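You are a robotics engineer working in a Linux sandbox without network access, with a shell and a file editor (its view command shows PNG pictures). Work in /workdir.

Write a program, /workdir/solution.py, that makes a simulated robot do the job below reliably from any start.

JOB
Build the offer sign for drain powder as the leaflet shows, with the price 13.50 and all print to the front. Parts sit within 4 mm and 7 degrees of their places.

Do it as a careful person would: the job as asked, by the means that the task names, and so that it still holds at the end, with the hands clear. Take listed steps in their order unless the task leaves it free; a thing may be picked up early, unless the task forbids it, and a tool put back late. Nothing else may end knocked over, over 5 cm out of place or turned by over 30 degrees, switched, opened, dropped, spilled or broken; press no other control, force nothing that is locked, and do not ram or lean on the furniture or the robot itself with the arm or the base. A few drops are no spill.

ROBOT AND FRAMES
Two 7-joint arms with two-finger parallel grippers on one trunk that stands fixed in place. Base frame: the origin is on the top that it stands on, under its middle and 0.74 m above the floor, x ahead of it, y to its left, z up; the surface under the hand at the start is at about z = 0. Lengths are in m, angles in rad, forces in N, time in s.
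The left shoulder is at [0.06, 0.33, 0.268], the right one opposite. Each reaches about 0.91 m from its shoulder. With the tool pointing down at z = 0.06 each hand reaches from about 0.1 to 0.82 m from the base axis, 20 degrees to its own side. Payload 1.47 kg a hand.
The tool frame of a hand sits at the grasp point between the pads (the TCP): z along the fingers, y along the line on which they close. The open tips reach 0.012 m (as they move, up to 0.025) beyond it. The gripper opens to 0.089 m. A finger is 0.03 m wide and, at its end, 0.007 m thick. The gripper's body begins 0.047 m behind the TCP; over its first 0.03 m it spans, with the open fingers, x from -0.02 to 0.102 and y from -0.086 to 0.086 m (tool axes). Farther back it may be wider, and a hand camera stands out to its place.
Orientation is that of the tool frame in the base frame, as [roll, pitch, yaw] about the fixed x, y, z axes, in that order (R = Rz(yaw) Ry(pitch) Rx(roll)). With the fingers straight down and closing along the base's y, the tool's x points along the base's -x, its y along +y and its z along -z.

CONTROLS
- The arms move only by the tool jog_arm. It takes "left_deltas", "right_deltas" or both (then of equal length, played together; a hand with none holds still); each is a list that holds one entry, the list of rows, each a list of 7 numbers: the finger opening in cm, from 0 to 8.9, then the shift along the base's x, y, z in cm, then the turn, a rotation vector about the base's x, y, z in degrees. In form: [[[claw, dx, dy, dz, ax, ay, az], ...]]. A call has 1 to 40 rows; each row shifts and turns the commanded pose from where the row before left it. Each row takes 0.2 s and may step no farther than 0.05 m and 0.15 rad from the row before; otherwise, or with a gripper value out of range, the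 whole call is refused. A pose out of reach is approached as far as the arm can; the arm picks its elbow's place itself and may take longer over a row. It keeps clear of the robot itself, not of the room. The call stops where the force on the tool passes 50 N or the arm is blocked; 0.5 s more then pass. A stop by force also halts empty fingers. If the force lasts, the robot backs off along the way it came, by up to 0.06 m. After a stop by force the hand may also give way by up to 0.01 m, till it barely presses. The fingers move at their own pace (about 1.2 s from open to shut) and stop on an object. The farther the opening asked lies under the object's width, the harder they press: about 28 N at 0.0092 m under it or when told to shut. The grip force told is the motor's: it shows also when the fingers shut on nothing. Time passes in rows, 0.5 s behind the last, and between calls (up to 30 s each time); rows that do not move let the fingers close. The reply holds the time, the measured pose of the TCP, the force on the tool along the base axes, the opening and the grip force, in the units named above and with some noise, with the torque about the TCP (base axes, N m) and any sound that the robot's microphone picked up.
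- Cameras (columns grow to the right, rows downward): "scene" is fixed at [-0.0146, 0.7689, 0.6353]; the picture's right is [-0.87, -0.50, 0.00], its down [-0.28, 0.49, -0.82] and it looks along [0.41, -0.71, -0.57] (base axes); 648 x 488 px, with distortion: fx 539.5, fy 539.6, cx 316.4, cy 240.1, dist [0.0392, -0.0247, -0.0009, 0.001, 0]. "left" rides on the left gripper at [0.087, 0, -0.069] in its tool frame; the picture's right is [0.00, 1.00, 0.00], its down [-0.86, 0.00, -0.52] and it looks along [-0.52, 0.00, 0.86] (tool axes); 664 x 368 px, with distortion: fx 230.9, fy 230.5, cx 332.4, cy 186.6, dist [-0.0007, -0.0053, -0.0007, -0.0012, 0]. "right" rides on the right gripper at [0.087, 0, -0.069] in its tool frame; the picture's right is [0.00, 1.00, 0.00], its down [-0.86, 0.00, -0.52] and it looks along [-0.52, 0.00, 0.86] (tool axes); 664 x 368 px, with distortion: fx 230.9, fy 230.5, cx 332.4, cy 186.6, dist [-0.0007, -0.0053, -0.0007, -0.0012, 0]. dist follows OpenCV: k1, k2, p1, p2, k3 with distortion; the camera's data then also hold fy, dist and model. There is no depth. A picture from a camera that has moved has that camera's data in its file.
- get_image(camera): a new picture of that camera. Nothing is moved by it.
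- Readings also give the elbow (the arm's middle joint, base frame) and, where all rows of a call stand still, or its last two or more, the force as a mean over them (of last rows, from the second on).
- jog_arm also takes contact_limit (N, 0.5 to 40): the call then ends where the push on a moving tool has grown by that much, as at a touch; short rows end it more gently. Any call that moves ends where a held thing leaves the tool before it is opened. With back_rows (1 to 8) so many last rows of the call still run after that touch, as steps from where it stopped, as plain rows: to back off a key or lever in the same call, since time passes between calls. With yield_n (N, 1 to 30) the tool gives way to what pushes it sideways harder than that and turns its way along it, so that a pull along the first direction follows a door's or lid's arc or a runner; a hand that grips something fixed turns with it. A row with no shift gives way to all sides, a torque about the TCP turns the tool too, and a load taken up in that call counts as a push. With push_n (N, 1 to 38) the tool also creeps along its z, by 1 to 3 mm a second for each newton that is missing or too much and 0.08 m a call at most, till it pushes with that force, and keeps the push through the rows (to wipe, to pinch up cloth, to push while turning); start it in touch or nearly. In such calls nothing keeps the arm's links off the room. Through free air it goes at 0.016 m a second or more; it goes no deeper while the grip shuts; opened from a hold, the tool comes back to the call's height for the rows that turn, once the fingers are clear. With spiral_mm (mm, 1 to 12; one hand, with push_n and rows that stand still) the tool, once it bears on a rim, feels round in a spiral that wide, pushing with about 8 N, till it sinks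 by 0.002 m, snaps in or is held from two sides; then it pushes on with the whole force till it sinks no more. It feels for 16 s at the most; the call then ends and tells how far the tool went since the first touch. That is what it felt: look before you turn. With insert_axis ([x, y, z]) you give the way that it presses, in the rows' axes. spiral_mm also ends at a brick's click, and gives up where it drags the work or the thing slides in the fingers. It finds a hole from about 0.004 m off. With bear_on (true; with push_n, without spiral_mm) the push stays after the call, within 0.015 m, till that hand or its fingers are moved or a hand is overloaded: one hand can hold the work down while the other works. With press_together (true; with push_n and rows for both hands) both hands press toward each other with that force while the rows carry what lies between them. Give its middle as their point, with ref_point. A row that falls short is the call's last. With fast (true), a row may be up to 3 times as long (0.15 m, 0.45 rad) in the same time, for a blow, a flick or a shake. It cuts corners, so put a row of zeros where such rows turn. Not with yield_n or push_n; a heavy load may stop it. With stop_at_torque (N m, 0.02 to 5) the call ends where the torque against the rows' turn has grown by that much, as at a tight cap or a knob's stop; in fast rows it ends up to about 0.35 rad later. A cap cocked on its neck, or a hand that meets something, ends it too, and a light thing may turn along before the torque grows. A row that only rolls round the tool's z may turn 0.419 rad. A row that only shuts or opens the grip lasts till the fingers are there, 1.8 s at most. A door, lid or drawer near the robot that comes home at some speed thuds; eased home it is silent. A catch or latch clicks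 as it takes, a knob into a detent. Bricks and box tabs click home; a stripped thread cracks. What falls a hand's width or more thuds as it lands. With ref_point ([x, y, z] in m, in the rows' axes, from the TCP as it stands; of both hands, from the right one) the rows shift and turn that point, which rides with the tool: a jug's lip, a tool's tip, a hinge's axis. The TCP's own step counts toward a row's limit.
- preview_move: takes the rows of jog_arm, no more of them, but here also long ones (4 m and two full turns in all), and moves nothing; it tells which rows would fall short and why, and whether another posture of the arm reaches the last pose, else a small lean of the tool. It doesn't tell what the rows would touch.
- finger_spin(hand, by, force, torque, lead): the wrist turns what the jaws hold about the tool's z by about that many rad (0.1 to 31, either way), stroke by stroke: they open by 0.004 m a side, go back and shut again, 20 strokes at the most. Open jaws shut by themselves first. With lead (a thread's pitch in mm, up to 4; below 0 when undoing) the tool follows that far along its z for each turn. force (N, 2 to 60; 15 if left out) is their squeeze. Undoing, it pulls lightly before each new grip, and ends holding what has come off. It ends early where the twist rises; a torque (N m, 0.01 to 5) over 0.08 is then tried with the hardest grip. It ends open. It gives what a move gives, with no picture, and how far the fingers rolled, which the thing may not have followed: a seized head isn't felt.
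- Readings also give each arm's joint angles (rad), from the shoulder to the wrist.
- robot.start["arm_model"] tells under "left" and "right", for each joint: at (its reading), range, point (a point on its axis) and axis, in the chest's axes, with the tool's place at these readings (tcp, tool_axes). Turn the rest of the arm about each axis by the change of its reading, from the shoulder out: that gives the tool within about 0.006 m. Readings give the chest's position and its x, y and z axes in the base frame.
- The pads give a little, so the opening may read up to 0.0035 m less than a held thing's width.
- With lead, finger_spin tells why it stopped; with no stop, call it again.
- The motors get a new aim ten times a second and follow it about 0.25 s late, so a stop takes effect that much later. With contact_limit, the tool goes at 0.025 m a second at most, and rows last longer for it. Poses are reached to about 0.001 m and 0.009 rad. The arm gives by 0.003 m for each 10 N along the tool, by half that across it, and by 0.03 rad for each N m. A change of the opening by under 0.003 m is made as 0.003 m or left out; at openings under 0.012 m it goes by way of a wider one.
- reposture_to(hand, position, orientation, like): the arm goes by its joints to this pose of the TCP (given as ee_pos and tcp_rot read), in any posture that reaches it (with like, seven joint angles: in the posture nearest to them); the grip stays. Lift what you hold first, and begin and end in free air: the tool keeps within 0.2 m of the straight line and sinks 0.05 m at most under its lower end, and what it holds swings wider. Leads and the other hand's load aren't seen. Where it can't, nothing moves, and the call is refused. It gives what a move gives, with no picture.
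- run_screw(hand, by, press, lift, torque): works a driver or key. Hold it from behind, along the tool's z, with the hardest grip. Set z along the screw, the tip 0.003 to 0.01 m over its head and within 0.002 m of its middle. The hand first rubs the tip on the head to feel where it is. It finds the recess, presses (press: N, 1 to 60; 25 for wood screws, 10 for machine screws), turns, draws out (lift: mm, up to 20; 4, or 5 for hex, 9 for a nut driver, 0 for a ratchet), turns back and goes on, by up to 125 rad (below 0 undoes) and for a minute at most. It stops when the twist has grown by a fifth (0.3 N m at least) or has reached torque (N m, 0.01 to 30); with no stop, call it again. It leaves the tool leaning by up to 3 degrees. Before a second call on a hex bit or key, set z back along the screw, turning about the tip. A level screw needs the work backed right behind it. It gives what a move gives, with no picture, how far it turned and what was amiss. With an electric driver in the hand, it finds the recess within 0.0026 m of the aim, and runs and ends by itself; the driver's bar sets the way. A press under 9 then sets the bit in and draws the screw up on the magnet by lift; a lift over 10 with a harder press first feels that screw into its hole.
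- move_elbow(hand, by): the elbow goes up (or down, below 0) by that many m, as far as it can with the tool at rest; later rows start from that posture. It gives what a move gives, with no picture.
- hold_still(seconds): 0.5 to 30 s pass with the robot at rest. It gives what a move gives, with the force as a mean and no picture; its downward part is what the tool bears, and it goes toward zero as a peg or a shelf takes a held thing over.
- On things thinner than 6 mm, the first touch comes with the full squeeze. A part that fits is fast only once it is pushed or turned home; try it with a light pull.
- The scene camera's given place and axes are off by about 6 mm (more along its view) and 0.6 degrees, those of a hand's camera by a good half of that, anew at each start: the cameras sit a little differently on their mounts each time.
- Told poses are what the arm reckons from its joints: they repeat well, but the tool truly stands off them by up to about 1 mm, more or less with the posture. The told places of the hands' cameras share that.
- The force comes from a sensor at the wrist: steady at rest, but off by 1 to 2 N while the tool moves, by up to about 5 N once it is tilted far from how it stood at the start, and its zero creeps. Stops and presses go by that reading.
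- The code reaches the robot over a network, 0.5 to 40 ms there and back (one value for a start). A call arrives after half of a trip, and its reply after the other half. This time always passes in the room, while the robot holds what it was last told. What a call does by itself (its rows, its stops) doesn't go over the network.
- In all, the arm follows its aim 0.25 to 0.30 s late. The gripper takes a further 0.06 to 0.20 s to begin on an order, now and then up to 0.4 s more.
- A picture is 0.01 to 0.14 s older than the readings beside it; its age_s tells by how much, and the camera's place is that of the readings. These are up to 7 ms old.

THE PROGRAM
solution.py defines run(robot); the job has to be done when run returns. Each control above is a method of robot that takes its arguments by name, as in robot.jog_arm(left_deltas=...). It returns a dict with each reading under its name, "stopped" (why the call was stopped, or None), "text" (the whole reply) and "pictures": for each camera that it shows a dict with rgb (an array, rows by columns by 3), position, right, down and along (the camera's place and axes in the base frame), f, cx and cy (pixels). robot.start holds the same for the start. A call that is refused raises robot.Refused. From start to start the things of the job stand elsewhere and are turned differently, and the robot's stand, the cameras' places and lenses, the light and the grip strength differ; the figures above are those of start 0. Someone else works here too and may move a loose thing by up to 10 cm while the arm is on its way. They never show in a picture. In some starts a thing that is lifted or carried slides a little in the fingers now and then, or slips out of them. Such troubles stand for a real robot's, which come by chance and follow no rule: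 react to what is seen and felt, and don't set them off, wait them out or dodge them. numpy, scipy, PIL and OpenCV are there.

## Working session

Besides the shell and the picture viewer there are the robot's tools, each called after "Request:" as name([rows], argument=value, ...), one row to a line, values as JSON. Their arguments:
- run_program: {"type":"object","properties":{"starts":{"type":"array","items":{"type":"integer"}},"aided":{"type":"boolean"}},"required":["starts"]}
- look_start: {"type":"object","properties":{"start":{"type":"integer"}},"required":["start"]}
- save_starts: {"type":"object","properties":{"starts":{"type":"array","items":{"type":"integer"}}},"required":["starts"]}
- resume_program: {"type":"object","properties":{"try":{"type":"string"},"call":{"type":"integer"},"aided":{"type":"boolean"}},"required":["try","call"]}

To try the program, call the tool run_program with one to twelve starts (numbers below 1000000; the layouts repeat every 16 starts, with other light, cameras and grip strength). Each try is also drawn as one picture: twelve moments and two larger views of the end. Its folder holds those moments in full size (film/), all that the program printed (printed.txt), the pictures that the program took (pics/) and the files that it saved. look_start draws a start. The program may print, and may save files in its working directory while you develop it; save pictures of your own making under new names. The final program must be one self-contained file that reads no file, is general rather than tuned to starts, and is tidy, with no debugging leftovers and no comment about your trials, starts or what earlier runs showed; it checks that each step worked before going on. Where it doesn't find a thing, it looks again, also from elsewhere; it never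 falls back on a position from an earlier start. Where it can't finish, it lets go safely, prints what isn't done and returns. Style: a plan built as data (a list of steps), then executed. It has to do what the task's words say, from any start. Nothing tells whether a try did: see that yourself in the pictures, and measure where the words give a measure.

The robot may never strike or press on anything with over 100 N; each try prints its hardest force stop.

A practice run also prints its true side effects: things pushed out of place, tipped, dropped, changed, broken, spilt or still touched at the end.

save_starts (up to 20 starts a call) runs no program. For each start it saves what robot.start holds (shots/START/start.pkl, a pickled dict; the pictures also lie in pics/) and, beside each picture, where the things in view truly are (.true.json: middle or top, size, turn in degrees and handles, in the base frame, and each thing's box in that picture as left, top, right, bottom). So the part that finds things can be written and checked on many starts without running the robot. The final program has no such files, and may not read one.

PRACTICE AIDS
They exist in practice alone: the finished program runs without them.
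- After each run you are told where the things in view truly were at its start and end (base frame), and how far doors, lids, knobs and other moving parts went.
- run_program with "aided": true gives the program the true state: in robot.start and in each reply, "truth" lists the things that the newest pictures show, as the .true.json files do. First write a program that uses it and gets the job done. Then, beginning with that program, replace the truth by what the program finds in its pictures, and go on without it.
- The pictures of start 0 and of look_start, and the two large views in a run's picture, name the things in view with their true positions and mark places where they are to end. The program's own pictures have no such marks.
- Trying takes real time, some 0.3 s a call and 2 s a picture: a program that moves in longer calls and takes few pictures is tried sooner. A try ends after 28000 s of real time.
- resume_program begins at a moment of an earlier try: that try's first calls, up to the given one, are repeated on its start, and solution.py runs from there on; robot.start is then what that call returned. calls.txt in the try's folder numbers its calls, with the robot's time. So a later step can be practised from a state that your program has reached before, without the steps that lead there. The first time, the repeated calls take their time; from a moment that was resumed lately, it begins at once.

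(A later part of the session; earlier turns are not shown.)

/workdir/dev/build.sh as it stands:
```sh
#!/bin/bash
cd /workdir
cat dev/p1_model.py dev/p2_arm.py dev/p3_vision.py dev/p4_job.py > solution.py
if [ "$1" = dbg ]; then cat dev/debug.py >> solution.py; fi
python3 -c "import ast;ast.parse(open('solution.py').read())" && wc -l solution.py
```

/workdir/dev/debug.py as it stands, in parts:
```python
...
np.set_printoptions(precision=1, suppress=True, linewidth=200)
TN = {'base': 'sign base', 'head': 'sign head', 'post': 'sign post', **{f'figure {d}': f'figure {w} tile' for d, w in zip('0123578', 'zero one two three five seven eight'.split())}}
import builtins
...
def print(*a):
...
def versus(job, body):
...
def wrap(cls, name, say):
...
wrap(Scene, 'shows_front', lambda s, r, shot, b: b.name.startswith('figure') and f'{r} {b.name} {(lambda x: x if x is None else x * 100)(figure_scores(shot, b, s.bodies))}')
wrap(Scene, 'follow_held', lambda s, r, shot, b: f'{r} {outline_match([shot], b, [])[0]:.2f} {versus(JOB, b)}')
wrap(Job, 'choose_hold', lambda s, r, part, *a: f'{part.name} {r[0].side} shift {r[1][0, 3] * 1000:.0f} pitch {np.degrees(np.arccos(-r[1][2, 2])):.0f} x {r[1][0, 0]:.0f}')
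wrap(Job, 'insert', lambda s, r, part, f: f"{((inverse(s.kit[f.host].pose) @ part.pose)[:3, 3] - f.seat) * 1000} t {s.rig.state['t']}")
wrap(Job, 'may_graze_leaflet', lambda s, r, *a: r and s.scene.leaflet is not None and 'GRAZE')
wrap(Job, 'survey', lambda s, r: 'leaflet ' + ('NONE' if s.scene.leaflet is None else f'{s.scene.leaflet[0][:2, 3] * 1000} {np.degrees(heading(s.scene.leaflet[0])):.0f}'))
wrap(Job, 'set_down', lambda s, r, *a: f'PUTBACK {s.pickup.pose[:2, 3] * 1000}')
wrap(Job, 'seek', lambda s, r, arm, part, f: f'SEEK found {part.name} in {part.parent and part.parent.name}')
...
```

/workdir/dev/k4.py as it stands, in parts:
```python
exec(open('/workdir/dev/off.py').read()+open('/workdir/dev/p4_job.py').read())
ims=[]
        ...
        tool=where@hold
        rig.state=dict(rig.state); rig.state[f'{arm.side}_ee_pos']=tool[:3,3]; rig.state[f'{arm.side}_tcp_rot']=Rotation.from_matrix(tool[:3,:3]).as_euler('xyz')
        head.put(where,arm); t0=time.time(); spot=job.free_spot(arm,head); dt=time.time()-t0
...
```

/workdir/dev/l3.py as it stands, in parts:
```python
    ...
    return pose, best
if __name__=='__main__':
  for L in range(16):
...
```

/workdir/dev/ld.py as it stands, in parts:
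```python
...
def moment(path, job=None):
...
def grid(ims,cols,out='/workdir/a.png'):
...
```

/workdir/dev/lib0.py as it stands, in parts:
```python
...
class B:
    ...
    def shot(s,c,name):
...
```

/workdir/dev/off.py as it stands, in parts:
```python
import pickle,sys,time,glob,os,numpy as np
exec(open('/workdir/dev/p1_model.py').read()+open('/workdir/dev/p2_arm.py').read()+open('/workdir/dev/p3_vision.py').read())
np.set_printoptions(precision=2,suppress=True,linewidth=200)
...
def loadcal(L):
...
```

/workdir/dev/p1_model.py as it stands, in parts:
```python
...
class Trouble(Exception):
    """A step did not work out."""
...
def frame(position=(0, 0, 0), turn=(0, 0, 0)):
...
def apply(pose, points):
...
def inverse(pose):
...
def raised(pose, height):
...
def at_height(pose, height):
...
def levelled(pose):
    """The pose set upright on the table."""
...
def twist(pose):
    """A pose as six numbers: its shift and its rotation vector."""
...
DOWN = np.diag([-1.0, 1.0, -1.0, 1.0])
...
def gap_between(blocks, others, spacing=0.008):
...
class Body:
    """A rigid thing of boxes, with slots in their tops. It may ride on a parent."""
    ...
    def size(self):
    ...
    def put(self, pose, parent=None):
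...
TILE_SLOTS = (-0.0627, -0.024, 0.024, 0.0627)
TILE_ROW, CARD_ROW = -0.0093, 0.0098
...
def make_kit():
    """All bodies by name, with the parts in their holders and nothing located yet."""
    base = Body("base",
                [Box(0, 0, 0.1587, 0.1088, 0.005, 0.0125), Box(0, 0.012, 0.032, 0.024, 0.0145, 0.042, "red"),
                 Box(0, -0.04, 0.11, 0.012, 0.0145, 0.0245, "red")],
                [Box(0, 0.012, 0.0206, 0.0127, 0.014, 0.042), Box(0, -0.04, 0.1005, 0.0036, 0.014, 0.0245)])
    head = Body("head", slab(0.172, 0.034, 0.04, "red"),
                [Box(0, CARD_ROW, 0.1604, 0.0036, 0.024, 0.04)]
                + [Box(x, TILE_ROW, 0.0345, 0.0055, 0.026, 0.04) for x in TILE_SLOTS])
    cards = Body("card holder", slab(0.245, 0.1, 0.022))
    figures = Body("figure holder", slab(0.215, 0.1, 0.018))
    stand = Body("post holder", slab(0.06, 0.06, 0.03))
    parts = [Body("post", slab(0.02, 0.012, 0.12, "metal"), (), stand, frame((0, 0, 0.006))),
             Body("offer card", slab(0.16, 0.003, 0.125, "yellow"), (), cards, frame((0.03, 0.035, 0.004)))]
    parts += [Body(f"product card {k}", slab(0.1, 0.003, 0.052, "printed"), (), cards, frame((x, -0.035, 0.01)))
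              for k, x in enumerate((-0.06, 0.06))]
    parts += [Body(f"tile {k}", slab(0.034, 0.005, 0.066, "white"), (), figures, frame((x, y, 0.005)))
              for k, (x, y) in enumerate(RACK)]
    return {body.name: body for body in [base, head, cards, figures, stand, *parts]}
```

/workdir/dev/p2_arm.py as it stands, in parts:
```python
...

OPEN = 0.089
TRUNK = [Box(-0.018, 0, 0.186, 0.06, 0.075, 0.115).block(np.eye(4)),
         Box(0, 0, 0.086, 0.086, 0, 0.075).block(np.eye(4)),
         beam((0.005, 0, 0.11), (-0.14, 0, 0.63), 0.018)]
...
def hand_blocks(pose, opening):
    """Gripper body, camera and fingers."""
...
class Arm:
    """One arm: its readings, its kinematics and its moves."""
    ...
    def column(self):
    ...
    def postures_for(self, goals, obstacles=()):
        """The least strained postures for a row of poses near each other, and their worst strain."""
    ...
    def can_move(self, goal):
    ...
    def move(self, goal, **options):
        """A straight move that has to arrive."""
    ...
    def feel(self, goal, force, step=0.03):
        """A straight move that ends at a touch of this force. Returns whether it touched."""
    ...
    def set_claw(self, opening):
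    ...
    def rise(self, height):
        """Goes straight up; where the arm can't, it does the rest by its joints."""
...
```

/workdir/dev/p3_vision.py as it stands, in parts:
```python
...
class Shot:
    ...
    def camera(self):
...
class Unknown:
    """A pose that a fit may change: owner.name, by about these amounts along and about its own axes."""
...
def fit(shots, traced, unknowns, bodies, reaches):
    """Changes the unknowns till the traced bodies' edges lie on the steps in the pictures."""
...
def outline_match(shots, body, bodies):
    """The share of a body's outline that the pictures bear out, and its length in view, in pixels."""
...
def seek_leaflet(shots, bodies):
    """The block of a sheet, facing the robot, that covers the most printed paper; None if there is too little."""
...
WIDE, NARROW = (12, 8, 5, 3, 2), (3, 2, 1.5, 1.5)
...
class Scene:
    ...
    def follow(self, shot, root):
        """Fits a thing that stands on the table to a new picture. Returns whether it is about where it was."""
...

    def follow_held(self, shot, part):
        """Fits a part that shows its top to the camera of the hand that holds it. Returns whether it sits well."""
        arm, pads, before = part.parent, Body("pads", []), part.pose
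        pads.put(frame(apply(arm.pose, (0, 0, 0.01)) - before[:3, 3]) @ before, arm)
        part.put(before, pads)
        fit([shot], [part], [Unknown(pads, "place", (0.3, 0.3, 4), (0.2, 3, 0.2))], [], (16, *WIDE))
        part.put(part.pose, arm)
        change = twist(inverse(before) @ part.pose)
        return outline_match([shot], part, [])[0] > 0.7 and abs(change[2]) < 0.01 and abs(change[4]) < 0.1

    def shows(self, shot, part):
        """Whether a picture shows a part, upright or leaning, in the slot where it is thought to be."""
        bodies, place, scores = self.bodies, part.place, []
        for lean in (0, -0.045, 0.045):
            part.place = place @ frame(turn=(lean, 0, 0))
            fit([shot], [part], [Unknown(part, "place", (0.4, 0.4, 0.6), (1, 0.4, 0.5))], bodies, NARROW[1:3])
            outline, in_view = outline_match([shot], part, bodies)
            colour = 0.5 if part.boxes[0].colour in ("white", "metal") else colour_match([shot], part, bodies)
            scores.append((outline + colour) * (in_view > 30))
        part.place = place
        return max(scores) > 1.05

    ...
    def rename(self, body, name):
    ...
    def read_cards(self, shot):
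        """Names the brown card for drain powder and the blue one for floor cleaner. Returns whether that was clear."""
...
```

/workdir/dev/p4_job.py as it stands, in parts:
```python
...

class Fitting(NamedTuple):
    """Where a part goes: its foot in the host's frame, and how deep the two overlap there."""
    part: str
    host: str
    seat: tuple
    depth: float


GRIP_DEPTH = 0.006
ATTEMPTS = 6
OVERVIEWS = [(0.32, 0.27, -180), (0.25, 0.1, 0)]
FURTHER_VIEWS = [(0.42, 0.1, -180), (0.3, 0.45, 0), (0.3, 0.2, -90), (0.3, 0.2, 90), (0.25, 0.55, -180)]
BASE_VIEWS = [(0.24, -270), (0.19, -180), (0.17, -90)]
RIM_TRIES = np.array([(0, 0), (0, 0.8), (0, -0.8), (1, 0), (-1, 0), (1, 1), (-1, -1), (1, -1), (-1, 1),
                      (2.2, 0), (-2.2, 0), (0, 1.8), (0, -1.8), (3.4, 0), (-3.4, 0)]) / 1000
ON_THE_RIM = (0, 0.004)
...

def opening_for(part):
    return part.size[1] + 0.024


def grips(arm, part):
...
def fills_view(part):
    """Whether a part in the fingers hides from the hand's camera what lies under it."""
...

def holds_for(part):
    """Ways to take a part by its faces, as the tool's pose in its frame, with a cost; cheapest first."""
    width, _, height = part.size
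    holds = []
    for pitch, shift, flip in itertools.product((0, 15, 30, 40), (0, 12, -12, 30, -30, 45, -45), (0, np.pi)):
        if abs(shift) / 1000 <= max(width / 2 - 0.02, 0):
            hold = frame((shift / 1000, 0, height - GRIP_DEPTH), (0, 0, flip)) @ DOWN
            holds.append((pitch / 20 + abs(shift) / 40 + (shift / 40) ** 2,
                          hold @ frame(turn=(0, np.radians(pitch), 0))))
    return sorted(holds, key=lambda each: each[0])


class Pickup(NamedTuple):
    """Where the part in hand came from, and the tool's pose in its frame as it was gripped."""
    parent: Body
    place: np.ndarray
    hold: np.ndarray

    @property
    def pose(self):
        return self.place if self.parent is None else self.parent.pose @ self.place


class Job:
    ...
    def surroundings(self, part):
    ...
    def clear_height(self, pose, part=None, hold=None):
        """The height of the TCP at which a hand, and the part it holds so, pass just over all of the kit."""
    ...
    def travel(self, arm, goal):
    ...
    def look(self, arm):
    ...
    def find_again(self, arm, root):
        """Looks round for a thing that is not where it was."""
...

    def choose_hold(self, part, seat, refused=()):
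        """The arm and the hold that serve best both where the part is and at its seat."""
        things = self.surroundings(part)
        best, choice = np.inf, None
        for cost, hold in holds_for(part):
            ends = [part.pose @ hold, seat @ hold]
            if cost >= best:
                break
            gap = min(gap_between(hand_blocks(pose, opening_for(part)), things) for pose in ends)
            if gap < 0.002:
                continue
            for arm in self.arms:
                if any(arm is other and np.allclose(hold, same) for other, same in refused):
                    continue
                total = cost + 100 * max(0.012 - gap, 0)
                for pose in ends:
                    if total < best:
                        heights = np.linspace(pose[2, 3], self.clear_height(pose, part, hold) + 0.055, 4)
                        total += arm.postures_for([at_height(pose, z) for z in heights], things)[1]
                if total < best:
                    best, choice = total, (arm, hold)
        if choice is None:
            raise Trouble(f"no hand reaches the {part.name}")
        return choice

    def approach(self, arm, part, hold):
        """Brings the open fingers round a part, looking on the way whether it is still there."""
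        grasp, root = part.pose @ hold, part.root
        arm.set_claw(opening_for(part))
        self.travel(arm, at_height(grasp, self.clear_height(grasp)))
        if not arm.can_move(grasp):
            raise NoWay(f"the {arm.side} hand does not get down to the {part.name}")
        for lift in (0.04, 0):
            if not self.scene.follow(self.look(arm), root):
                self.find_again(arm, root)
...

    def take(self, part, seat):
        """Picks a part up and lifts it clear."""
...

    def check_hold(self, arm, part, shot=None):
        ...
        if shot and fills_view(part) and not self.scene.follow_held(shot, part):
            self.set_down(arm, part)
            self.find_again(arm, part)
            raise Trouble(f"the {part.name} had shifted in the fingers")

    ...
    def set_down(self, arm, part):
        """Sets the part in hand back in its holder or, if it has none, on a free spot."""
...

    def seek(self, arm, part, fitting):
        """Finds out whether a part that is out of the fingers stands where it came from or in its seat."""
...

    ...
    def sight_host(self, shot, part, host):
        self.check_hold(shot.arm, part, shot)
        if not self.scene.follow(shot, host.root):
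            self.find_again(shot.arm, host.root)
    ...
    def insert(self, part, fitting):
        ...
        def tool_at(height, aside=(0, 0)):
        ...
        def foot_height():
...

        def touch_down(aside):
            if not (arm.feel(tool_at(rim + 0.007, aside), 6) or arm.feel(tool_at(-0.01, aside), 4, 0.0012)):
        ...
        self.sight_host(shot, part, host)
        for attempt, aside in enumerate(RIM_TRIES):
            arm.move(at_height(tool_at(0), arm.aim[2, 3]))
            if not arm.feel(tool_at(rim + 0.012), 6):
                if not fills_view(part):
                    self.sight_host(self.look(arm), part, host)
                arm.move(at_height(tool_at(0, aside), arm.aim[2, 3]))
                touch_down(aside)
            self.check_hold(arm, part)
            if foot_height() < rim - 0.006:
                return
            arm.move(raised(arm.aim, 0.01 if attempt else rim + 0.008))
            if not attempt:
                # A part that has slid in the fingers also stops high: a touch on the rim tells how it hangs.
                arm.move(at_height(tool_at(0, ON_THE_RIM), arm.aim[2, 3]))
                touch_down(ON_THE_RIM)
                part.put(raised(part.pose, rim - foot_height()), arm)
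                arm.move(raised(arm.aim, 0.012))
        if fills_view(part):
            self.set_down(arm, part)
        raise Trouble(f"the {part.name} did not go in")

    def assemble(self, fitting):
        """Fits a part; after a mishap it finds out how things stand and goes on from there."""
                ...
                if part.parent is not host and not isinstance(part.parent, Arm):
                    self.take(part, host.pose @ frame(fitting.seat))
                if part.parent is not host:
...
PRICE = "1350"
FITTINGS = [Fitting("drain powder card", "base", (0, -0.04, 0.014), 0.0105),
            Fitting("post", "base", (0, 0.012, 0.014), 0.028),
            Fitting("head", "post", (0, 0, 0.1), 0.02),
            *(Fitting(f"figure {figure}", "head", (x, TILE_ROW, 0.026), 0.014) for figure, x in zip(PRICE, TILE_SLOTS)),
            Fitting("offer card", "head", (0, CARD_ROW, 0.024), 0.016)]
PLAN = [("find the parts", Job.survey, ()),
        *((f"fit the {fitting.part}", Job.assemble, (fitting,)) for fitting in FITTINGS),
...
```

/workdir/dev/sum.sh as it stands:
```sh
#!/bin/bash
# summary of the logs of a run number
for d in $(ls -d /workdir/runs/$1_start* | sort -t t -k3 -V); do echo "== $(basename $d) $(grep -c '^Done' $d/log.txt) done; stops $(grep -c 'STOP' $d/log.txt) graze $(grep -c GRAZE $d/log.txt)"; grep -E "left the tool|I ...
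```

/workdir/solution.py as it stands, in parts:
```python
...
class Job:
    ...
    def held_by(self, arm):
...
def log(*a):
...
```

View /workdir/a.png

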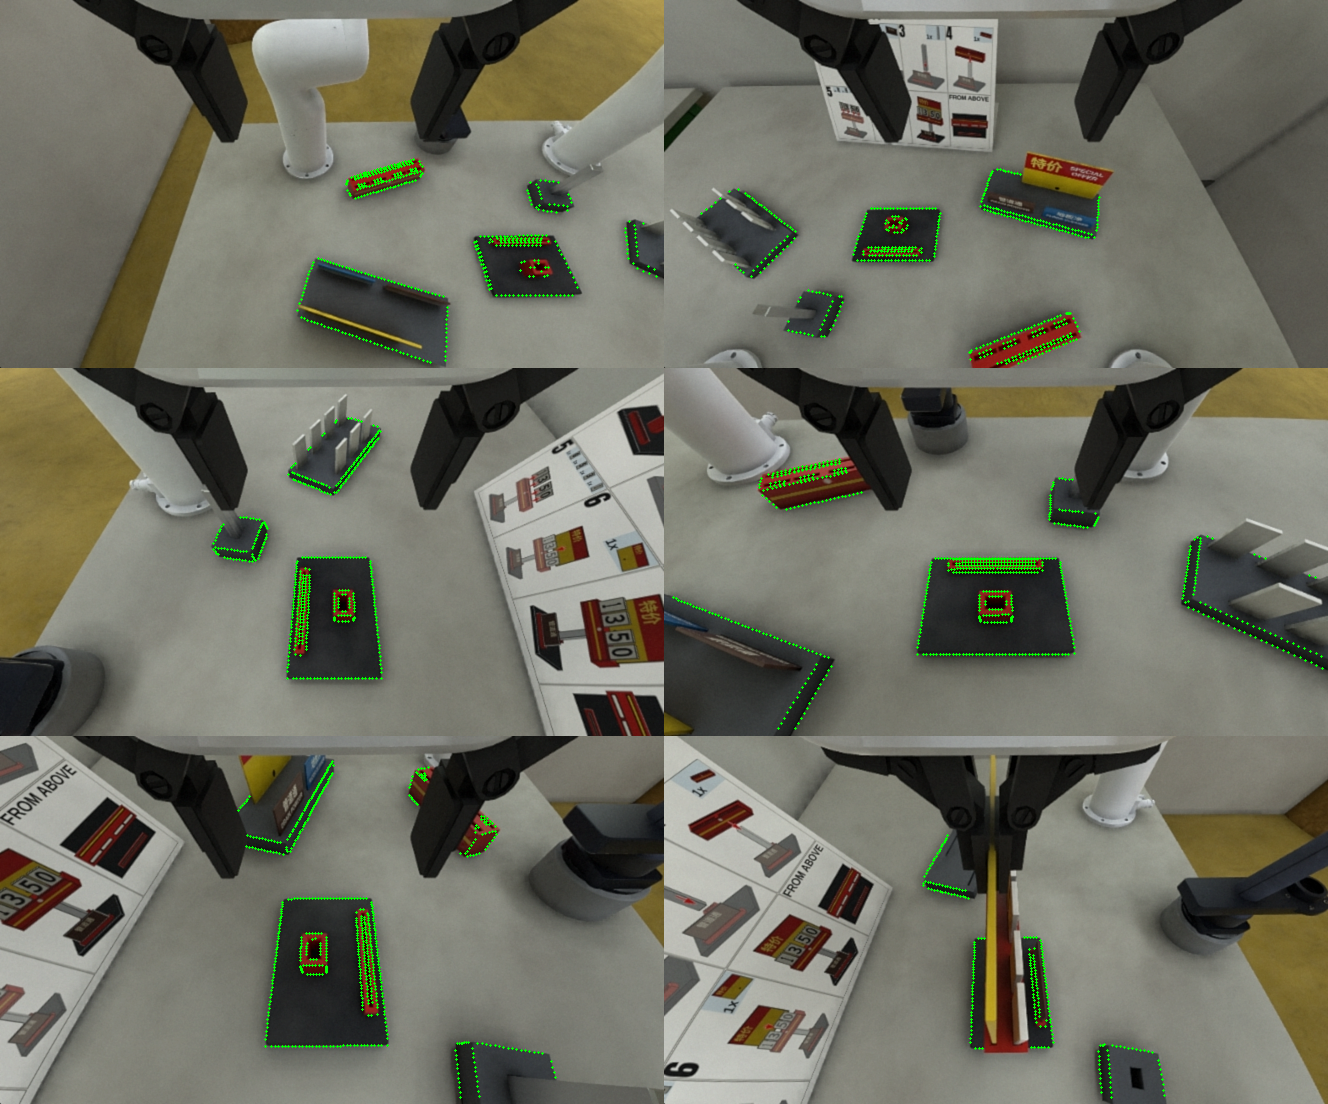

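```bash
cd /workdir && mkdir -p dev/old2 && cp dev/p?_*.py dev/debug.py dev/old2/ && python3 - <<'E'
p='dev/p4_job.py'; s=open(p).read()
def rep(a,b):
    global s
    assert s.count(a)==1,(s.count(a),a); s=s.replace(a,b)
def cut(a,b,new):
    global s
    i=s.index(a); j=s.index(b,i); s=s[:i]+new+s[j:]
cut('class Fitting(','OVERVIEWS =','''class Fitting(NamedTuple):
    """Where a part goes: its foot in the host's frame, how deep the two overlap, how much of it the fingers cover."""
    part: str
    host: str
    seat: tuple
    depth: float
    grip: float


ATTEMPTS = 10
''')
cut('RIM_TRIES =','def opening_for','''ON_THE_RIM = (0, 4.5)
RIM_TRIES = np.array([(0, 0), ON_THE_RIM, (0, 0), (0, 0.9), (0, -0.9), (1, 0), (-1, 0), (0, 1.8), (0, -1.8),
                      (1, 1), (-1, -1), (1, -1), (-1, 1), (2.2, 0), (-2.2, 0), (0, 2.8), (0, -2.8),
                      (3.4, 0), (-3.4, 0)]) / 1000
DRAWS = [(reach * np.cos(way), reach * np.sin(way), 0)
         for reach in (0.03, 0.06, 0.09, 0.12, 0.16) for way in np.radians(np.arange(0, 360, 20))]


''')
cut('def holds_for(','class Pickup','''def holds_for(part, grip, shifts):
    """Ways to take a part by its faces, as the tool's pose in its frame, with a cost; cheapest first."""
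    width, _, height = part.size
    holds = []
    for pitch, shift, flip in itertools.product(np.radians([0, 15, 30, 40]), shifts, (0, np.pi)):
        if abs(shift) <= max(width / 2 - 0.012, 0):
            depth = min(grip - 0.019 * np.cos(pitch) - 0.016 * np.sin(pitch), 0.033 - 0.03 * pitch)
            pads = frame((shift, 0, height - depth), (0, 0, flip)) @ DOWN @ frame(turn=(0, pitch, 0))
            holds.append((3 * pitch + 25 * abs(shift) + (25 * shift) ** 2, pads @ frame((0, 0, -PAD_MIDDLE))))
    return sorted(holds, key=lambda each: each[0])


def carrying_holds(part, grip):
    """A thick part is too heavy to be carried by anything but its middle."""
    return holds_for(part, grip, (0,) if fills_view(part) else (0, 0.012, -0.012, 0.03, -0.03))


''')
cut('    def choose_hold(','    def approach(','''    def choose_hold(self, part, holds, places, refused=()):
        """The cost, the arm and the hold that serve best at all these poses of a part."""
        things, choice = self.surroundings(part), (np.inf, None, None)
        for cost, hold in holds:
            if cost >= choice[0]:
                break
            ends = [place @ hold for place in places]
            gap = min(gap_between(hand_blocks(raised(pose, 0.006), opening_for(part)), things) for pose in ends)
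            for arm in self.arms:
                if gap < 0.002 or any(arm is other and hold is same for other, same in refused):
                    continue
                total = cost + 100 * max(0.012 - gap, 0)
                for pose in ends:
                    if total < choice[0]:
                        heights = np.linspace(pose[2, 3], self.clear_height(pose, part, hold) + 0.055, 4)
                        total += arm.postures_for([at_height(pose, z) for z in heights], things)[1]
                if total < choice[0]:
                    choice = total, arm, hold
        return choice

''')
cut('    def take(','    def seek(','''    def grip(self, part, holds, seats=()):
        """Closes on a part in a hold that also serves at its seats. Returns the arm, or None if there is no hold."""
        refused = []
        while True:
            _, arm, hold = self.choose_hold(part, holds, [part.pose, *seats], refused)
            if arm is None:
                return None
            try:
                self.approach(arm, part, hold)
                break
            except NoWay:
                refused.append((arm, hold))
        arm.set_claw(0)
        if not grips(arm, part):
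            arm.set_claw(max(opening_for(part), arm.width + 0.01))
            self.find_again(arm, part.root)
            raise Trouble(f"the fingers did not close on the {part.name}")
        self.pickup = Pickup(part.parent, part.place, hold)
        off = twist(hold @ inverse(arm.pose) @ part.pose) * (1, 0, 1, 0, 1, 0)
        part.put(arm.pose @ inverse(hold) @ frame(off[:3], off[3:]), arm)
        return arm

    def way_out(self, arm, part, holds, seat):
        """The short, free, straight way along the table to where one of the holds serves best."""
        things = [*self.surroundings(part), *TRUNK, *(each.column() for each in self.arms)]
        blocks = part.blocks() + hand_blocks(raised(arm.aim, 0.006), opening_for(part))
        room = min(gap_between(blocks, things, 0.02) - 0.001, 0.01)
        best, way = np.inf, None
        for draw in np.array(DRAWS):
            cost = 20 * np.linalg.norm(draw)
            shifts = [frame(draw * share) for share in (0.25, 0.5, 0.75, 1)]
            if (cost < best and (shifts[-1] @ part.pose)[0, 3] > 0.03
                    and all(gap_between([(shift @ pose, half) for pose, half in blocks], things, 0.02) > room
                            for shift in shifts)
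                    and np.isfinite(arm.postures_for([shift @ arm.aim for shift in shifts])[1])):
                cost += self.choose_hold(part, holds, [shifts[-1] @ part.pose, seat])[0]
                if cost < best and arm.can_move(shifts[-1] @ arm.aim):
                    best, way = cost, shifts[-1]
        return way

    def draw_out(self, part, fitting, seat):
        """Takes a part that stands in a corner by one end, and slides it to where it can be picked up."""
        arm = self.grip(part, holds_for(part, fitting.grip, np.arange(-0.072, 0.073, 0.012)))
        if arm is None:
            raise Trouble(f"no hand reaches the {part.name}")
        way = self.way_out(arm, part, carrying_holds(part, fitting.grip), seat)
        if way is not None:
            arm.feel(raised(way @ arm.aim, 0.001), 8)
        self.let_go(arm, part, None, levelled(part.pose))

    def take(self, part, fitting):
        """Picks a part up and lifts it clear."""
        holds, seat = carrying_holds(part, fitting.grip), self.kit[fitting.host].pose @ frame(fitting.seat)
        arm = self.grip(part, holds, [seat])
        if arm is None and part.parent is None:
            self.draw_out(part, fitting, seat)
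            arm = self.grip(part, holds, [seat])
        if arm is None:
            raise Trouble(f"no hand can carry the {part.name} to its seat")
        grasp, before = arm.aim.copy(), self.look(arm)
        arm.move(raised(grasp, 0.035), contact_limit=12)
        self.check_hold(arm, part)
        if self.scene.has_slid(before, self.look(arm), part):
            self.lower(arm, part, grasp)
            raise Trouble(f"the {part.name} slid in the fingers as it was lifted")
        arm.rise(self.clear_height(arm.aim, part, inverse(part.place)))
        self.check_hold(arm, part)

    def check_hold(self, arm, part):
        if not grips(arm, part):
            raise Trouble(f"the {part.name} has left the fingers")

    def let_go(self, arm, part, parent, place):
        arm.set_claw(opening_for(part))
        part.parent, part.place = parent, place
        arm.move(raised(arm.aim, 0.06))

    def lower(self, arm, part, grasp):
        """Lowers the part in hand till it stands where it came from, and lets go."""
        arm.feel(raised(grasp, -0.008), 6, 0.0015)
        self.let_go(arm, part, self.pickup.parent, self.pickup.place)

    def put_back(self, arm, part):
        grasp = self.pickup.pose @ self.pickup.hold
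        self.travel(arm, at_height(grasp, self.clear_height(grasp, part, inverse(part.place))))
        arm.feel(raised(grasp, 0.05), 6)
        self.lower(arm, part, grasp)

''')
rep('''        self.check_hold(shot.arm, part, shot)
        if not self.scene.follow(shot, host.root):''','''        self.check_hold(shot.arm, part)
        if fills_view(part) and not self.scene.follow_held(shot, part, 0.02, 0.25):
            self.put_back(shot.arm, part)
            raise Trouble(f"the {part.name} had shifted in the fingers")
        if not self.scene.follow(shot, host.root):''')
cut('        def touch_down(aside):','        high = ','')
cut('        for attempt, aside in enumerate(RIM_TRIES):','    def assemble(','''        for attempt, aside in enumerate(RIM_TRIES):
            arm.move(at_height(tool_at(0, aside), arm.aim[2, 3]))
            if not arm.feel(tool_at(rim + 0.012, aside), 6):
                if not fills_view(part):
                    self.sight_host(self.look(arm), part, host)
                arm.move(at_height(tool_at(0, aside), arm.aim[2, 3]))
                if not (arm.feel(tool_at(rim + 0.007, aside), 6) or arm.feel(tool_at(-0.01, aside), 4, 0.0012)):
                    raise Trouble(f"the {part.name} did not meet the {host.name}")
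            self.check_hold(arm, part)
            if foot_height() < rim - 0.006:
                return
            if attempt == 1:
                # A part that has slid in the fingers stops high even in its seat; the rim tells how low it hangs.
                part.put(raised(part.pose, min(rim - foot_height(), 0)), arm)
            arm.move(raised(arm.aim, 0.01 if attempt else rim + 0.008))
        if fills_view(part):
            self.put_back(arm, part)
        raise Trouble(f"the {part.name} did not go in")

''')
rep("self.take(part, host.pose @ frame(fitting.seat))","self.take(part, fitting)")
rep("self.set_down(arm, part)\n        self.park","self.put_back(arm, part)\n        self.park")
cut('FITTINGS = [','PLAN = [','''FITTINGS = [Fitting("drain powder card", "base", (0, -0.04, 0.014), 0.0105, 0.035),
            Fitting("post", "base", (0, 0.012, 0.014), 0.028, 0.052),
            Fitting("head", "post", (0, 0, 0.1), 0.02, 0.036),
            *(Fitting(f"figure {figure}", "head", (x, TILE_ROW, 0.026), 0.014, 0.045)
              for figure, x in zip(PRICE, TILE_SLOTS)),
            Fitting("offer card", "head", (0, CARD_ROW, 0.024), 0.016, 0.05)]
''')
open(p,'w').write(s)

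p='dev/p2_arm.py'; s=open(p).read()
rep("OPEN = 0.089\n","OPEN, PAD_MIDDLE = 0.089, 0.006\n")
open(p,'w').write(s)

p='dev/p3_vision.py'; s=open(p).read()
cut('    def follow_held(','    def shows(','''    def follow_held(self, shot, part, slide, tilt):
        """Fits a thick part to a picture of the hand that holds it. Returns whether it has moved less than so far."""
        arm, pads, before = part.parent, Body("pads", []), part.pose
        middle = frame(apply(arm.pose, (0, 0, PAD_MIDDLE)) - before[:3, 3]) @ before
        best, found = 0.7, None
        for sunk, turned in itertools.product((0, 0.008, 0.016), (0, 0.15, -0.15)):
            if best < 0.9:
                pads.put(middle @ frame((0, 0, -sunk), (0, turned, 0)), arm)
                part.parent, part.place = pads, inverse(middle) @ before
                fit([shot], [part], [Unknown(pads, "place", (0.3, 0.3, 4), (0.2, 3, 0.2))], [], (16, *WIDE))
                match = outline_match([shot], part, [])[0]
                if match > best:
                    best, found = match, part.pose
        part.put(before if found is None else found, arm)
        change = twist(inverse(before) @ part.pose)
        return found is not None and abs(change[2]) < slide and abs(change[4]) < tilt

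    def has_slid(self, before, after, part):
        """Whether a part sits much lower in the fingers in one picture than in an earlier one."""
        if part.size[1] > 0.02:
            return not self.follow_held(after, part, 0.007, 0.1)
        return False

''')
open(p,'w').write(s)

p='dev/debug.py'; s=open(p).read()
cut("wrap(Scene, 'follow_held'","wrap(Job, 'insert'","""wrap(Scene, 'follow_held', lambda s, r, shot, b, *a: f'{r} {outline_match([shot], b, [])[0]:.2f} {versus(JOB, b)}')
wrap(Scene, 'has_slid', lambda s, r, a, b, part: f'{r} {part.name}')
_approach = Job.approach
def approach(self, arm, part, hold):
    print(f'   [{self.rig.n}] choose_hold {part.name} {arm.side} shift {(hold @ frame((0, 0, PAD_MIDDLE)))[0, 3] * 1000:.0f} pitch {np.degrees(np.arccos(-hold[2, 2])):.0f} x {hold[0, 0]:.0f}')
    return _approach(self, arm, part, hold)
Job.approach = approach
wrap(Job, 'way_out', lambda s, r, *a: f'DRAW {r if r is None else r[:2, 3] * 1000}')
""")
rep("wrap(Job, 'set_down', lambda","wrap(Job, 'put_back', lambda")
open(p,'w').write(s)
E
sed -i 's/left the tool|INEXACT|NOWAY|CANNOT|False/left the tool|INEXACT|DRAW|NOWAY|CANNOT|(follow|shows|search|held) False/' dev/sum.sh
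cat > dev/k3.py <<'E'
exec(open('/workdir/dev/off.py').read()+open('/workdir/dev/p4_job.py').read())
Arm.can_move=lambda s,g: True
def setup(L):
    rig,shots,truth,sc=loadcal(L); job=Job.__new__(Job); job.rig,job.scene,job.kit,job.arms=rig,sc,sc.kit,list(rig.arms.values())
    sc.leaflet=seek_leaflet([s for s in shots.values() if s.camera[0,2]>.4 and s.camera[2,3]>.4],sc.bodies)
    sum(sc.read_cards(s) for s in shots.values())
    for k,d in enumerate('5820317'): sc.rename(sc.kit[f'tile {k}'],f'figure {d}')
    return job
def say(c):
    return 'NONE' if c[1] is None else f"{c[1].side[0]}{'+' if c[2][0,0]<0 else '-'} s{(c[2]@frame((0,0,PAD_MIDDLE)))[0,3]*1000:.0f} p{np.degrees(np.arccos(-c[2][2,2])):.0f} {c[0]:.1f}"
def plan(job,f):
    part,host=job.kit[f.part],job.kit[f.host]; seat=host.pose@frame(f.seat); holds=carrying_holds(part,f.grip)
    c=job.choose_hold(part,holds,[part.pose,seat]); out=say(c)
    if c[1] is None and f.part=='head':
        t0=time.time(); c=job.choose_hold(part,holds_for(part,f.grip,np.arange(-0.072,0.073,0.012)),[part.pose]); out='DRAW '+say(c)
        if c[1]:
            arm=c[1]; tool=arm.aim=part.pose@c[2]; job.rig.state=dict(job.rig.state)
            job.rig.state[f'{arm.side}_ee_pos']=tool[:3,3]; job.rig.state[f'{arm.side}_tcp_rot']=Rotation.from_matrix(tool[:3,:3]).as_euler('xyz')
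            part.put(part.pose,arm); way=job.way_out(arm,part,holds,seat)
            if way is None: out+=' NOWAY'; part.put(part.pose)
            else: part.put(way@part.pose); out+=f' {way[:2,3]} '+say(job.choose_hold(part,holds,[part.pose,seat]))
        out+=f' {time.time()-t0:.0f}s'
    return out
if __name__=='__main__':
  for L in map(int,sys.argv[1:]):
    job=setup(L); out=[]
    for f in FITTINGS:
        out.append(plan(job,f)); job.kit[f.part].parent,job.kit[f.part].place=job.kit[f.host],frame(f.seat)
    print(L,*out,sep=' | ')
E
export OMP_NUM_THREADS=1; python3 dev/k3.py $(seq 0 7) > /tmp/a & python3 dev/k3.py $(seq 8 15) > /tmp/b; wait; cat /tmp/a /tmp/b
```

```text
0 | r+ s0 p0 0.0 | r+ s0 p0 0.0 | l- s0 p0 0.0 | l+ s0 p0 0.0 | l+ s0 p0 0.0 | l+ s0 p0 0.5 | l+ s0 p0 0.0 | r+ s0 p0 0.0
1 | l+ s0 p0 0.0 | r+ s0 p15 0.9 | l+ s0 p0 0.0 | l+ s0 p0 0.0 | l+ s0 p0 0.0 | l+ s0 p0 0.0 | l- s0 p15 1.5 | r+ s0 p0 0.0
2 | l- s-12 p0 0.4 | l+ s0 p0 1.4 | DRAW l+ s-24 p0 1.5 [-0.03  0.  ] l+ s0 p0 0.3 5s | r+ s0 p0 0.0 | r+ s0 p0 0.0 | r+ s0 p0 0.0 | l+ s0 p0 0.6 | r+ s0 p0 0.0
3 | r+ s0 p0 0.9 | r+ s0 p0 0.0 | l- s0 p0 0.0 | l+ s0 p0 0.0 | l+ s0 p0 0.0 | l+ s0 p0 0.0 | l+ s0 p0 0.0 | r+ s0 p0 0.0
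4 | r- s0 p0 0.3 | r+ s0 p0 0.0 | l+ s0 p0 0.7 | l+ s0 p0 0.0 | l+ s0 p0 0.0 | l+ s0 p0 0.0 | l+ s0 p0 0.6 | r+ s0 p0 0.0
5 | r+ s0 p0 0.3 | r+ s0 p0 0.0 | l- s0 p30 1.6 | r+ s0 p0 0.0 | r+ s0 p0 0.0 | r+ s0 p0 0.0 | l+ s0 p0 1.1 | r+ s0 p0 0.0
6 | l+ s0 p0 0.0 | r- s0 p0 0.3 | l- s0 p40 3.6 | l+ s0 p0 0.0 | l+ s0 p0 0.0 | l- s0 p0 0.9 | l- s0 p0 0.9 | r+ s0 p0 0.0
7 | l+ s0 p0 0.0 | r+ s0 p0 0.0 | l+ s0 p0 0.3 | r+ s0 p0 0.0 | l+ s0 p0 0.0 | l+ s0 p0 0.0 | l+ s0 p0 0.8 | r- s0 p0 0.3
8 | l+ s0 p0 0.3 | r- s0 p0 0.4 | l+ s0 p0 0.3 | r+ s0 p0 0.0 | l+ s0 p0 0.0 | l- s0 p0 1.3 | r- s0 p15 1.7 | r+ s0 p0 0.0
9 | r+ s0 p0 0.0 | r+ s0 p0 0.6 | l+ s0 p0 0.7 | l- s0 p0 0.1 | l+ s0 p0 0.0 | l- s0 p15 0.8 | r+ s0 p0 0.0 | r+ s0 p0 0.0
10 | l+ s0 p0 0.0 | r+ s0 p0 0.0 | l+ s0 p0 0.5 | l+ s0 p0 0.0 | l+ s0 p0 0.0 | l+ s0 p0 0.2 | l+ s0 p0 0.0 | r+ s0 p0 0.0
11 | l- s0 p15 0.8 | r+ s0 p0 1.6 | l+ s0 p15 2.8 | r+ s0 p0 0.0 | r+ s0 p0 0.0 | r+ s0 p0 0.2 | l- s0 p0 0.0 | r+ s0 p0 0.0
12 | r+ s0 p0 0.0 | r- s0 p0 0.1 | l- s0 p0 0.4 | l+ s0 p0 0.0 | l+ s0 p0 0.0 | l+ s0 p0 0.0 | l+ s0 p0 0.0 | r+ s0 p0 0.0
13 | r- s0 p15 0.8 | r+ s0 p0 0.0 | r+ s0 p30 2.0 | r+ s0 p0 0.0 | r+ s0 p0 0.0 | r+ s0 p0 0.0 | r- s0 p15 0.8 | r+ s0 p0 0.0
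14 | r+ s0 p0 0.0 | r+ s0 p15 1.1 | l- s0 p0 0.4 | l+ s0 p0 0.9 | l+ s0 p0 0.8 | l- s0 p30 1.8 | r+ s0 p15 1.1 | r+ s0 p0 0.0
15 | r+ s0 p0 0.0 | l+ s0 p0 0.0 | DRAW r+ s12 p40 5.5 [0.06 0.02] l- s0 p0 0.5 19s | r+ s0 p0 0.0 | l+ s0 p0 0.0 | l+ s0 p0 0.0 | l+ s0 p0 0.4 | r+ s0 p0 0.0
```

```bash
cd /workdir && cat > dev/k5.py <<'E'
__name__='x'
exec(open('/workdir/dev/k3.py').read())
rng=np.random.default_rng(int(sys.argv[1]))
for L in map(int,sys.argv[2:]):
    job=setup(L); head=job.kit['head']; home=head.pose
    for f in FITTINGS[:2]: job.kit[f.part].parent,job.kit[f.part].place=job.kit[f.host],frame(f.seat)
    cases={2:[frame((.054,-.245,0),(0,0,np.radians(4)))],11:[frame((.158,-.397,0),(0,0,np.radians(71)))]}.get(L,[])
    things=[*job.surroundings(head),*TRUNK,*(a.column() for a in job.arms)]
    while len(cases)<5:
        a=rng.uniform(0,6.28); p=frame(rng.uniform(.06,.1)*np.array([np.cos(a),np.sin(a),0]))@home
        if gap_between(head.blocks(p),things)>.015 and p[0,3]>0: cases.append(p)
    out=[]
    for p in cases:
        head.put(p); r=plan(job,FITTINGS[2])
        out.append(f'{(p[:2,3]*1000).round().astype(int)} {r}' if 'DRAW' in r else 'ok')
    print(L,*out,sep=' | ',flush=True)
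E
export OMP_NUM_THREADS=1; python3 dev/k5.py 1 $(seq 0 2 15) > /tmp/a & python3 dev/k5.py 2 $(seq 1 2 15) > /tmp/b; wait; cat /tmp/a /tmp/b | sort -n
```

```text
0 | ok | ok | ok | ok | ok
1 | ok | ok | ok | ok | ok
2 | [  54 -245] DRAW NONE 8s | [  92 -226] DRAW l+ s24 p30 4.8 [-0.01  0.06] l+ s0 p0 0.8 17s | ok | ok | [  27 -219] DRAW l- s-24 p30 5.1 [0.03 0.05] l+ s0 p0 0.8 10s
3 | ok | ok | ok | ok | ok
4 | ok | ok | ok | ok | ok
5 | ok | ok | ok | ok | ok
6 | ok | ok | ok | ok | ok
7 | ok | ok | ok | ok | ok
8 | ok | ok | [  38 -225] DRAW l+ s60 p40 7.4 [0.05 0.08] l+ s0 p0 0.0 18s | ok | [  45 -199] DRAW l+ s12 p40 4.1 [0.03 0.05] l+ s0 p0 0.1 13s
9 | ok | ok | ok | ok | ok
10 | ok | ok | ok | ok | [ 157 -261] DRAW l+ s12 p40 3.8 [0.05 0.04] l+ s0 p0 0.5 14s
11 | [ 158 -397] DRAW r- s-12 p40 5.3 [0.06 0.  ] l+ s0 p15 1.9 25s | ok | [ 153 -398] DRAW r- s-12 p40 5.4 [0.08 0.03] l+ s0 p15 1.2 28s | ok | ok
12 | ok | ok | ok | ok | [ 131 -247] DRAW l- s-24 p30 4.3 [0.07 0.06] l- s0 p0 0.0 18s
13 | ok | ok | ok | ok | ok
14 | ok | ok | ok | ok | [ 482 -223] DRAW l+ s24 p30 3.9 [0.03 0.  ] r+ s0 p0 0.5 4s
15 | ok | ok | ok | ok | ok
```

```bash
cd /workdir && python3 - <<'E'
p='dev/p4_job.py'; s=open(p).read()
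def rep(a,b):
    global s
    assert s.count(a)==1,(s.count(a),a); s=s.replace(a,b)
rep("def holds_for(part, grip, shifts):","def holds_for(part, grip, pitches, shifts):")
rep("np.radians([0, 15, 30, 40]), shifts","np.radians(pitches), shifts")
rep("holds_for(part, grip, (0,) if","holds_for(part, grip, (0, 15, 30, 40), (0,) if")
rep("holds_for(part, fitting.grip, np.arange","holds_for(part, fitting.grip, (0, 20, 40, 55), np.arange")
open(p,'w').write(s)
E
sed -i 's/holds_for(part,f.grip,np.arange/holds_for(part,f.grip,(0,20,40,55),np.arange/' dev/k3.py
cat > dev/x_grip.py <<'E'


def collect(job):
    for f in [FITTINGS[k] for k in (0, 1, 3, 6, 7)]:
        part = job.kit[f.part]
        try:
            for d in (0, 0.005, 0.012, 0.022, f.grip - 0.01):
                if d == 0:
                    arm = job.grip(part, carrying_holds(part, f.grip), [job.kit[f.host].pose @ frame(f.seat)])
                    grasp = arm.aim.copy(); place = part.place
                else:
                    arm.move(grasp, contact_limit=6); arm.set_claw(0)
                job.look(arm); a = job.rig.n
                if d:
                    arm.set_claw(opening_for(part)); arm.move(raised(grasp, d)); arm.set_claw(0)
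                arm.move(raised(grasp, max(0.035, d + 0.001)), contact_limit=12)
                job.look(arm); log('PAIR', a, job.rig.n, d, part.name)
                arm.feel(raised(grasp, -0.008), 6, 0.0015)
                arm.set_claw(opening_for(part))
            job.let_go(arm, part, job.pickup.parent, job.pickup.place)
        except Trouble as t:
            log('TROUBLE', t); arm.set_claw(opening_for(part)); job.let_go(arm, part, job.pickup.parent, job.pickup.place)
PLAN = [PLAN[0], ('collect', collect, ())]
E
dev/build.sh dbg; cat dev/x_grip.py >> solution.py; OMP_NUM_THREADS=1 python3 dev/k5.py 1 2
```

```text
1562 solution.py
2 | [  54 -245] DRAW NONE 8s | ok | ok | [  94 -237] DRAW l+ s36 p20 5.3 [-0.04  0.08] l+ s0 p0 0.5 18s | [  92 -226] DRAW l+ s24 p40 4.9 [0.03 0.  ] l+ s0 p30 3.9 8s
```

Request:
run_program(starts=[17,26,21,14], aided=true)

```text
start 17: the program ran to its end; ended at 564 s after 405 calls; force stops 0; side effects: none; picture: runs/027_start17/film.png
truly, at the start (base frame, m): sign post middle [0.176, 0.213, 0.066], turned -99.0 degrees; figure one tile middle [0.362, 0.418, 0.038], turned -120.0 degrees; figure three tile middle [0.389, 0.465, 0.038], turned -120.0 degrees; figure five tile middle [0.341, 0.523, 0.038], turned -120.0 degrees; figure zero tile middle [0.261, 0.382, 0.038], turned -120.0 degrees; offer card middle [0.417, -0.239, 0.067], turned -107.0 degrees; drain powder card middle [0.375, -0.133, 0.036], turned -107.0 degrees; sign base middle [0.32, 0.1, 0.021], turned -90.0 degrees; figure eight tile middle [0.314, 0.476, 0.038], turned -120.0 degrees; figure two tile middle [0.288, 0.429, 0.038], turned -120.0 degrees; leaflet middle [0.656, 0.105, 0.133], turned -96.0 degrees; figure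 seven tile middle [0.335, 0.371, 0.038], turned -120.0 degrees; figure holder middle [0.331, 0.435, 0.009], turned -120.0 degrees; card holder middle [0.392, -0.2, 0.011], turned -107.0 degrees; floor cleaner card middle [0.341, -0.248, 0.036], turned -107.0 degrees; post holder middle [0.176, 0.213, 0.015], turned -99.0 degrees
truly, at the end (base frame, m): sign post middle [0.175, 0.213, 0.066], turned -100.0 degrees; sign head middle [0.131, -0.147, 0.02], turned 108.0 degrees; figure one tile middle [0.362, 0.417, 0.038], turned -120.0 degrees; figure three tile middle [0.389, 0.465, 0.038], turned -120.0 degrees; figure five tile middle [0.341, 0.523, 0.038], turned -120.0 degrees; figure zero tile middle [0.26, 0.383, 0.038], turned -120.0 degrees; offer card middle [0.417, -0.239, 0.067], turned -107.0 degrees; drain powder card middle [0.375, -0.132, 0.036], turned -107.0 degrees

start 26: the program ran to its end; ended at 565 s after 402 calls; force stops 0; side effects: none; picture: runs/027_start26/film.png
truly, at the start (base frame, m): sign post middle [0.237, 0.15, 0.066], turned -62.0 degrees; sign head middle [0.181, -0.198, 0.02], turned 105.0 degrees; figure one tile middle [0.44, 0.294, 0.038], turned -72.0 degrees; figure three tile middle [0.424, 0.346, 0.038], turned -72.0 degrees; figure five tile middle [0.349, 0.35, 0.038], turned -72.0 degrees; figure zero tile middle [0.399, 0.196, 0.038], turned -72.0 degrees; offer card middle [0.42, -0.27, 0.067], turned -106.0 degrees; drain powder card middle [0.378, -0.164, 0.036], turned -106.0 degrees; leaflet middle [0.653, 0.072, 0.133], turned -81.0 degrees; figure two tile middle [0.382, 0.247, 0.038], turned -72.0 degrees; figure eight tile middle [0.365, 0.298, 0.038], turned -72.0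 degrees; figure seven tile middle [0.457, 0.243, 0.038], turned -72.0 degrees; card holder middle [0.395, -0.231, 0.011], turned -106.0 degrees; figure holder middle [0.407, 0.283, 0.009], turned -72.0 degrees; sign base middle [0.32, 0.0, 0.021], turned -90.0 degrees; floor cleaner card middle [0.344, -0.279, 0.036], turned -106.0 degrees
truly, at the end (base frame, m): sign post middle [0.237, 0.15, 0.066], turned -62.0 degrees; sign head middle [0.181, -0.198, 0.02], turned 105.0 degrees; figure one tile middle [0.44, 0.294, 0.038], turned -72.0 degrees; figure three tile middle [0.423, 0.345, 0.038], turned -72.0 degrees; figure five tile middle [0.348, 0.35, 0.038], turned -72.0 degrees; figure zero tile middle [0.398, 0.196, 0.038], turned -72.0 degrees; offer card middle [0.42, -0.271, 0.067], turned -106.0 degrees; drain powder card middle [0.378, -0.164, 0.036], turned -106.0 degrees

start 21: the program ran to its end; ended at 569 s after 402 calls; force stops 0; side effects: none; picture: runs/027_start21/film.png
truly, at the start (base frame, m): sign post middle [0.205, -0.056, 0.066], turned -94.0 degrees; sign head middle [0.216, -0.392, 0.02], turned -142.0 degrees; figure one tile middle [0.449, 0.063, 0.038], turned -107.0 degrees; figure three tile middle [0.465, 0.115, 0.038], turned -107.0 degrees; figure five tile middle [0.406, 0.161, 0.038], turned -107.0 degrees; figure zero tile middle [0.358, 0.007, 0.038], turned -107.0 degrees; offer card middle [0.434, -0.487, 0.067], turned -103.0 degrees; drain powder card middle [0.387, -0.383, 0.036], turned -103.0 degrees; figure seven tile middle [0.433, 0.012, 0.038], turned -107.0 degrees; leaflet middle [0.631, -0.161, 0.133], turned -87.0 degrees; sign base middle [0.32, -0.15, 0.021],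 turned -90.0 degrees; figure eight tile middle [0.39, 0.11, 0.038], turned -107.0 degrees; figure two tile middle [0.374, 0.058, 0.038], turned -107.0 degrees; figure holder middle [0.415, 0.074, 0.009], turned -107.0 degrees; card holder middle [0.407, -0.449, 0.011], turned -103.0 degrees; floor cleaner card middle [0.359, -0.499, 0.036], turned -103.0 degrees
truly, at the end (base frame, m): sign post middle [0.204, -0.057, 0.066], turned -94.0 degrees; sign head middle [0.216, -0.392, 0.02], turned -142.0 degrees; figure one tile middle [0.449, 0.064, 0.038], turned -107.0 degrees; figure three tile middle [0.465, 0.115, 0.038], turned -107.0 degrees; figure five tile middle [0.406, 0.162, 0.038], turned -107.0 degrees; figure zero tile middle [0.358, 0.007, 0.038], turned -107.0 degrees; offer card middle [0.432, -0.487, 0.067], turned -103.0 degrees; drain powder card middle [0.386, -0.383, 0.036], turned -103.0 degrees

start 14: the program ran to its end; ended at 562 s after 398 calls; force stops 0; side effects: none; picture: runs/027_start14/film.png
truly, at the start (base frame, m): sign post middle [0.165, 0.188, 0.066], turned -90.0 degrees; sign head middle [0.494, -0.15, 0.02], turned 91.0 degrees; figure one tile middle [0.306, 0.389, 0.038], turned -77.0 degrees; figure three tile middle [0.293, 0.441, 0.038], turned -77.0 degrees; figure five tile middle [0.219, 0.452, 0.038], turned -77.0 degrees; figure zero tile middle [0.256, 0.294, 0.038], turned -77.0 degrees; offer card middle [0.416, -0.247, 0.067], turned -79.0 degrees; drain powder card middle [0.33, -0.172, 0.036], turned -79.0 degrees; figure seven tile middle [0.318, 0.336, 0.038], turned -77.0 degrees; figure eight tile middle [0.231, 0.399, 0.038], turned -77.0 degrees; figure holder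 middle [0.272, 0.381, 0.009], turned -77.0 degrees; figure two tile middle [0.244, 0.347, 0.038], turned -77.0 degrees; sign base middle [0.32, 0.05, 0.021], turned -90.0 degrees; leaflet middle [0.656, 0.108, 0.133], turned -95.0 degrees; post holder middle [0.165, 0.188, 0.015], turned -90.0 degrees; card holder middle [0.376, -0.224, 0.011], turned -79.0 degrees
truly, at the end (base frame, m): sign post middle [0.165, 0.188, 0.066], turned -90.0 degrees; sign head middle [0.494, -0.15, 0.02], turned 91.0 degrees; figure one tile middle [0.306, 0.388, 0.038], turned -77.0 degrees; figure three tile middle [0.293, 0.441, 0.038], turned -77.0 degrees; figure five tile middle [0.219, 0.452, 0.038], turned -77.0 degrees; figure zero tile middle [0.256, 0.294, 0.038], turned -77.0 degrees; offer card middle [0.417, -0.247, 0.067], turned -79.0 degrees; drain powder card middle [0.33, -0.171, 0.036], turned -79.0 degrees
```

```bash
cd /workdir; dev/build.sh dbg; grep -h -E "TROUBLE|left the tool" runs/027_start*/log.txt | cut -c1-140; cat > dev/g1.py <<'E'
exec(open('/workdir/dev/ld.py').read())
def pairs(pat='runs/027_start*'):
    for d in sorted(glob.glob(pat)):
        job=None
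        for l in open(d+'/log.txt'):
            if l.startswith('PAIR'):
                _,a,b,dd,*name=l.split(); 
                job,s0=moment(f'{d}/s{int(a):03d}.pkl',job); part=job.held_by(s0.arm); t0=truth(job,part); z0=s0.arm.pose[2,3]
                job,s1=moment(f'{d}/s{int(b):03d}.pkl',job); part=job.held_by(s1.arm); t1=truth(job,part)
                real=(s1.arm.pose[2,3]-z0)-(t1['centre'][2]-t0['centre'][2]) if t0 and t1 else float(dd)
                yield d[-2:],job,s0,s1,part,real
if __name__=='__main__':
    ims=[]; 
    for k,(d,job,s0,s1,part,real) in enumerate(pairs('runs/027_start26')):
        if 'figure 0' in part.name: continue
        print(part.name,round(real*1000),end='; ')
        for s in ([s0] if k%5==0 else [])+[s1]:
            ims.append(np.clip(s.lens['rgb']*1.3,0,255).astype(np.uint8)[::-1,::-1][:,295:370])
    grid([cv2.resize(i,None,fx=1.6,fy=1.6) for i in ims],12)
E
python3 dev/g1.py
```

```text
1562 solution.py
drain powder card -1; drain powder card 4; drain powder card 12; drain powder card 22; drain powder card 26; post 0; post 5; post 12; post 22; post 42; figure 1 0; figure 1 4; figure 1 12; figure 1 22; figure 1 35; offer card 1; offer card 6; offer card 12; offer card 22; offer card 41; 
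```

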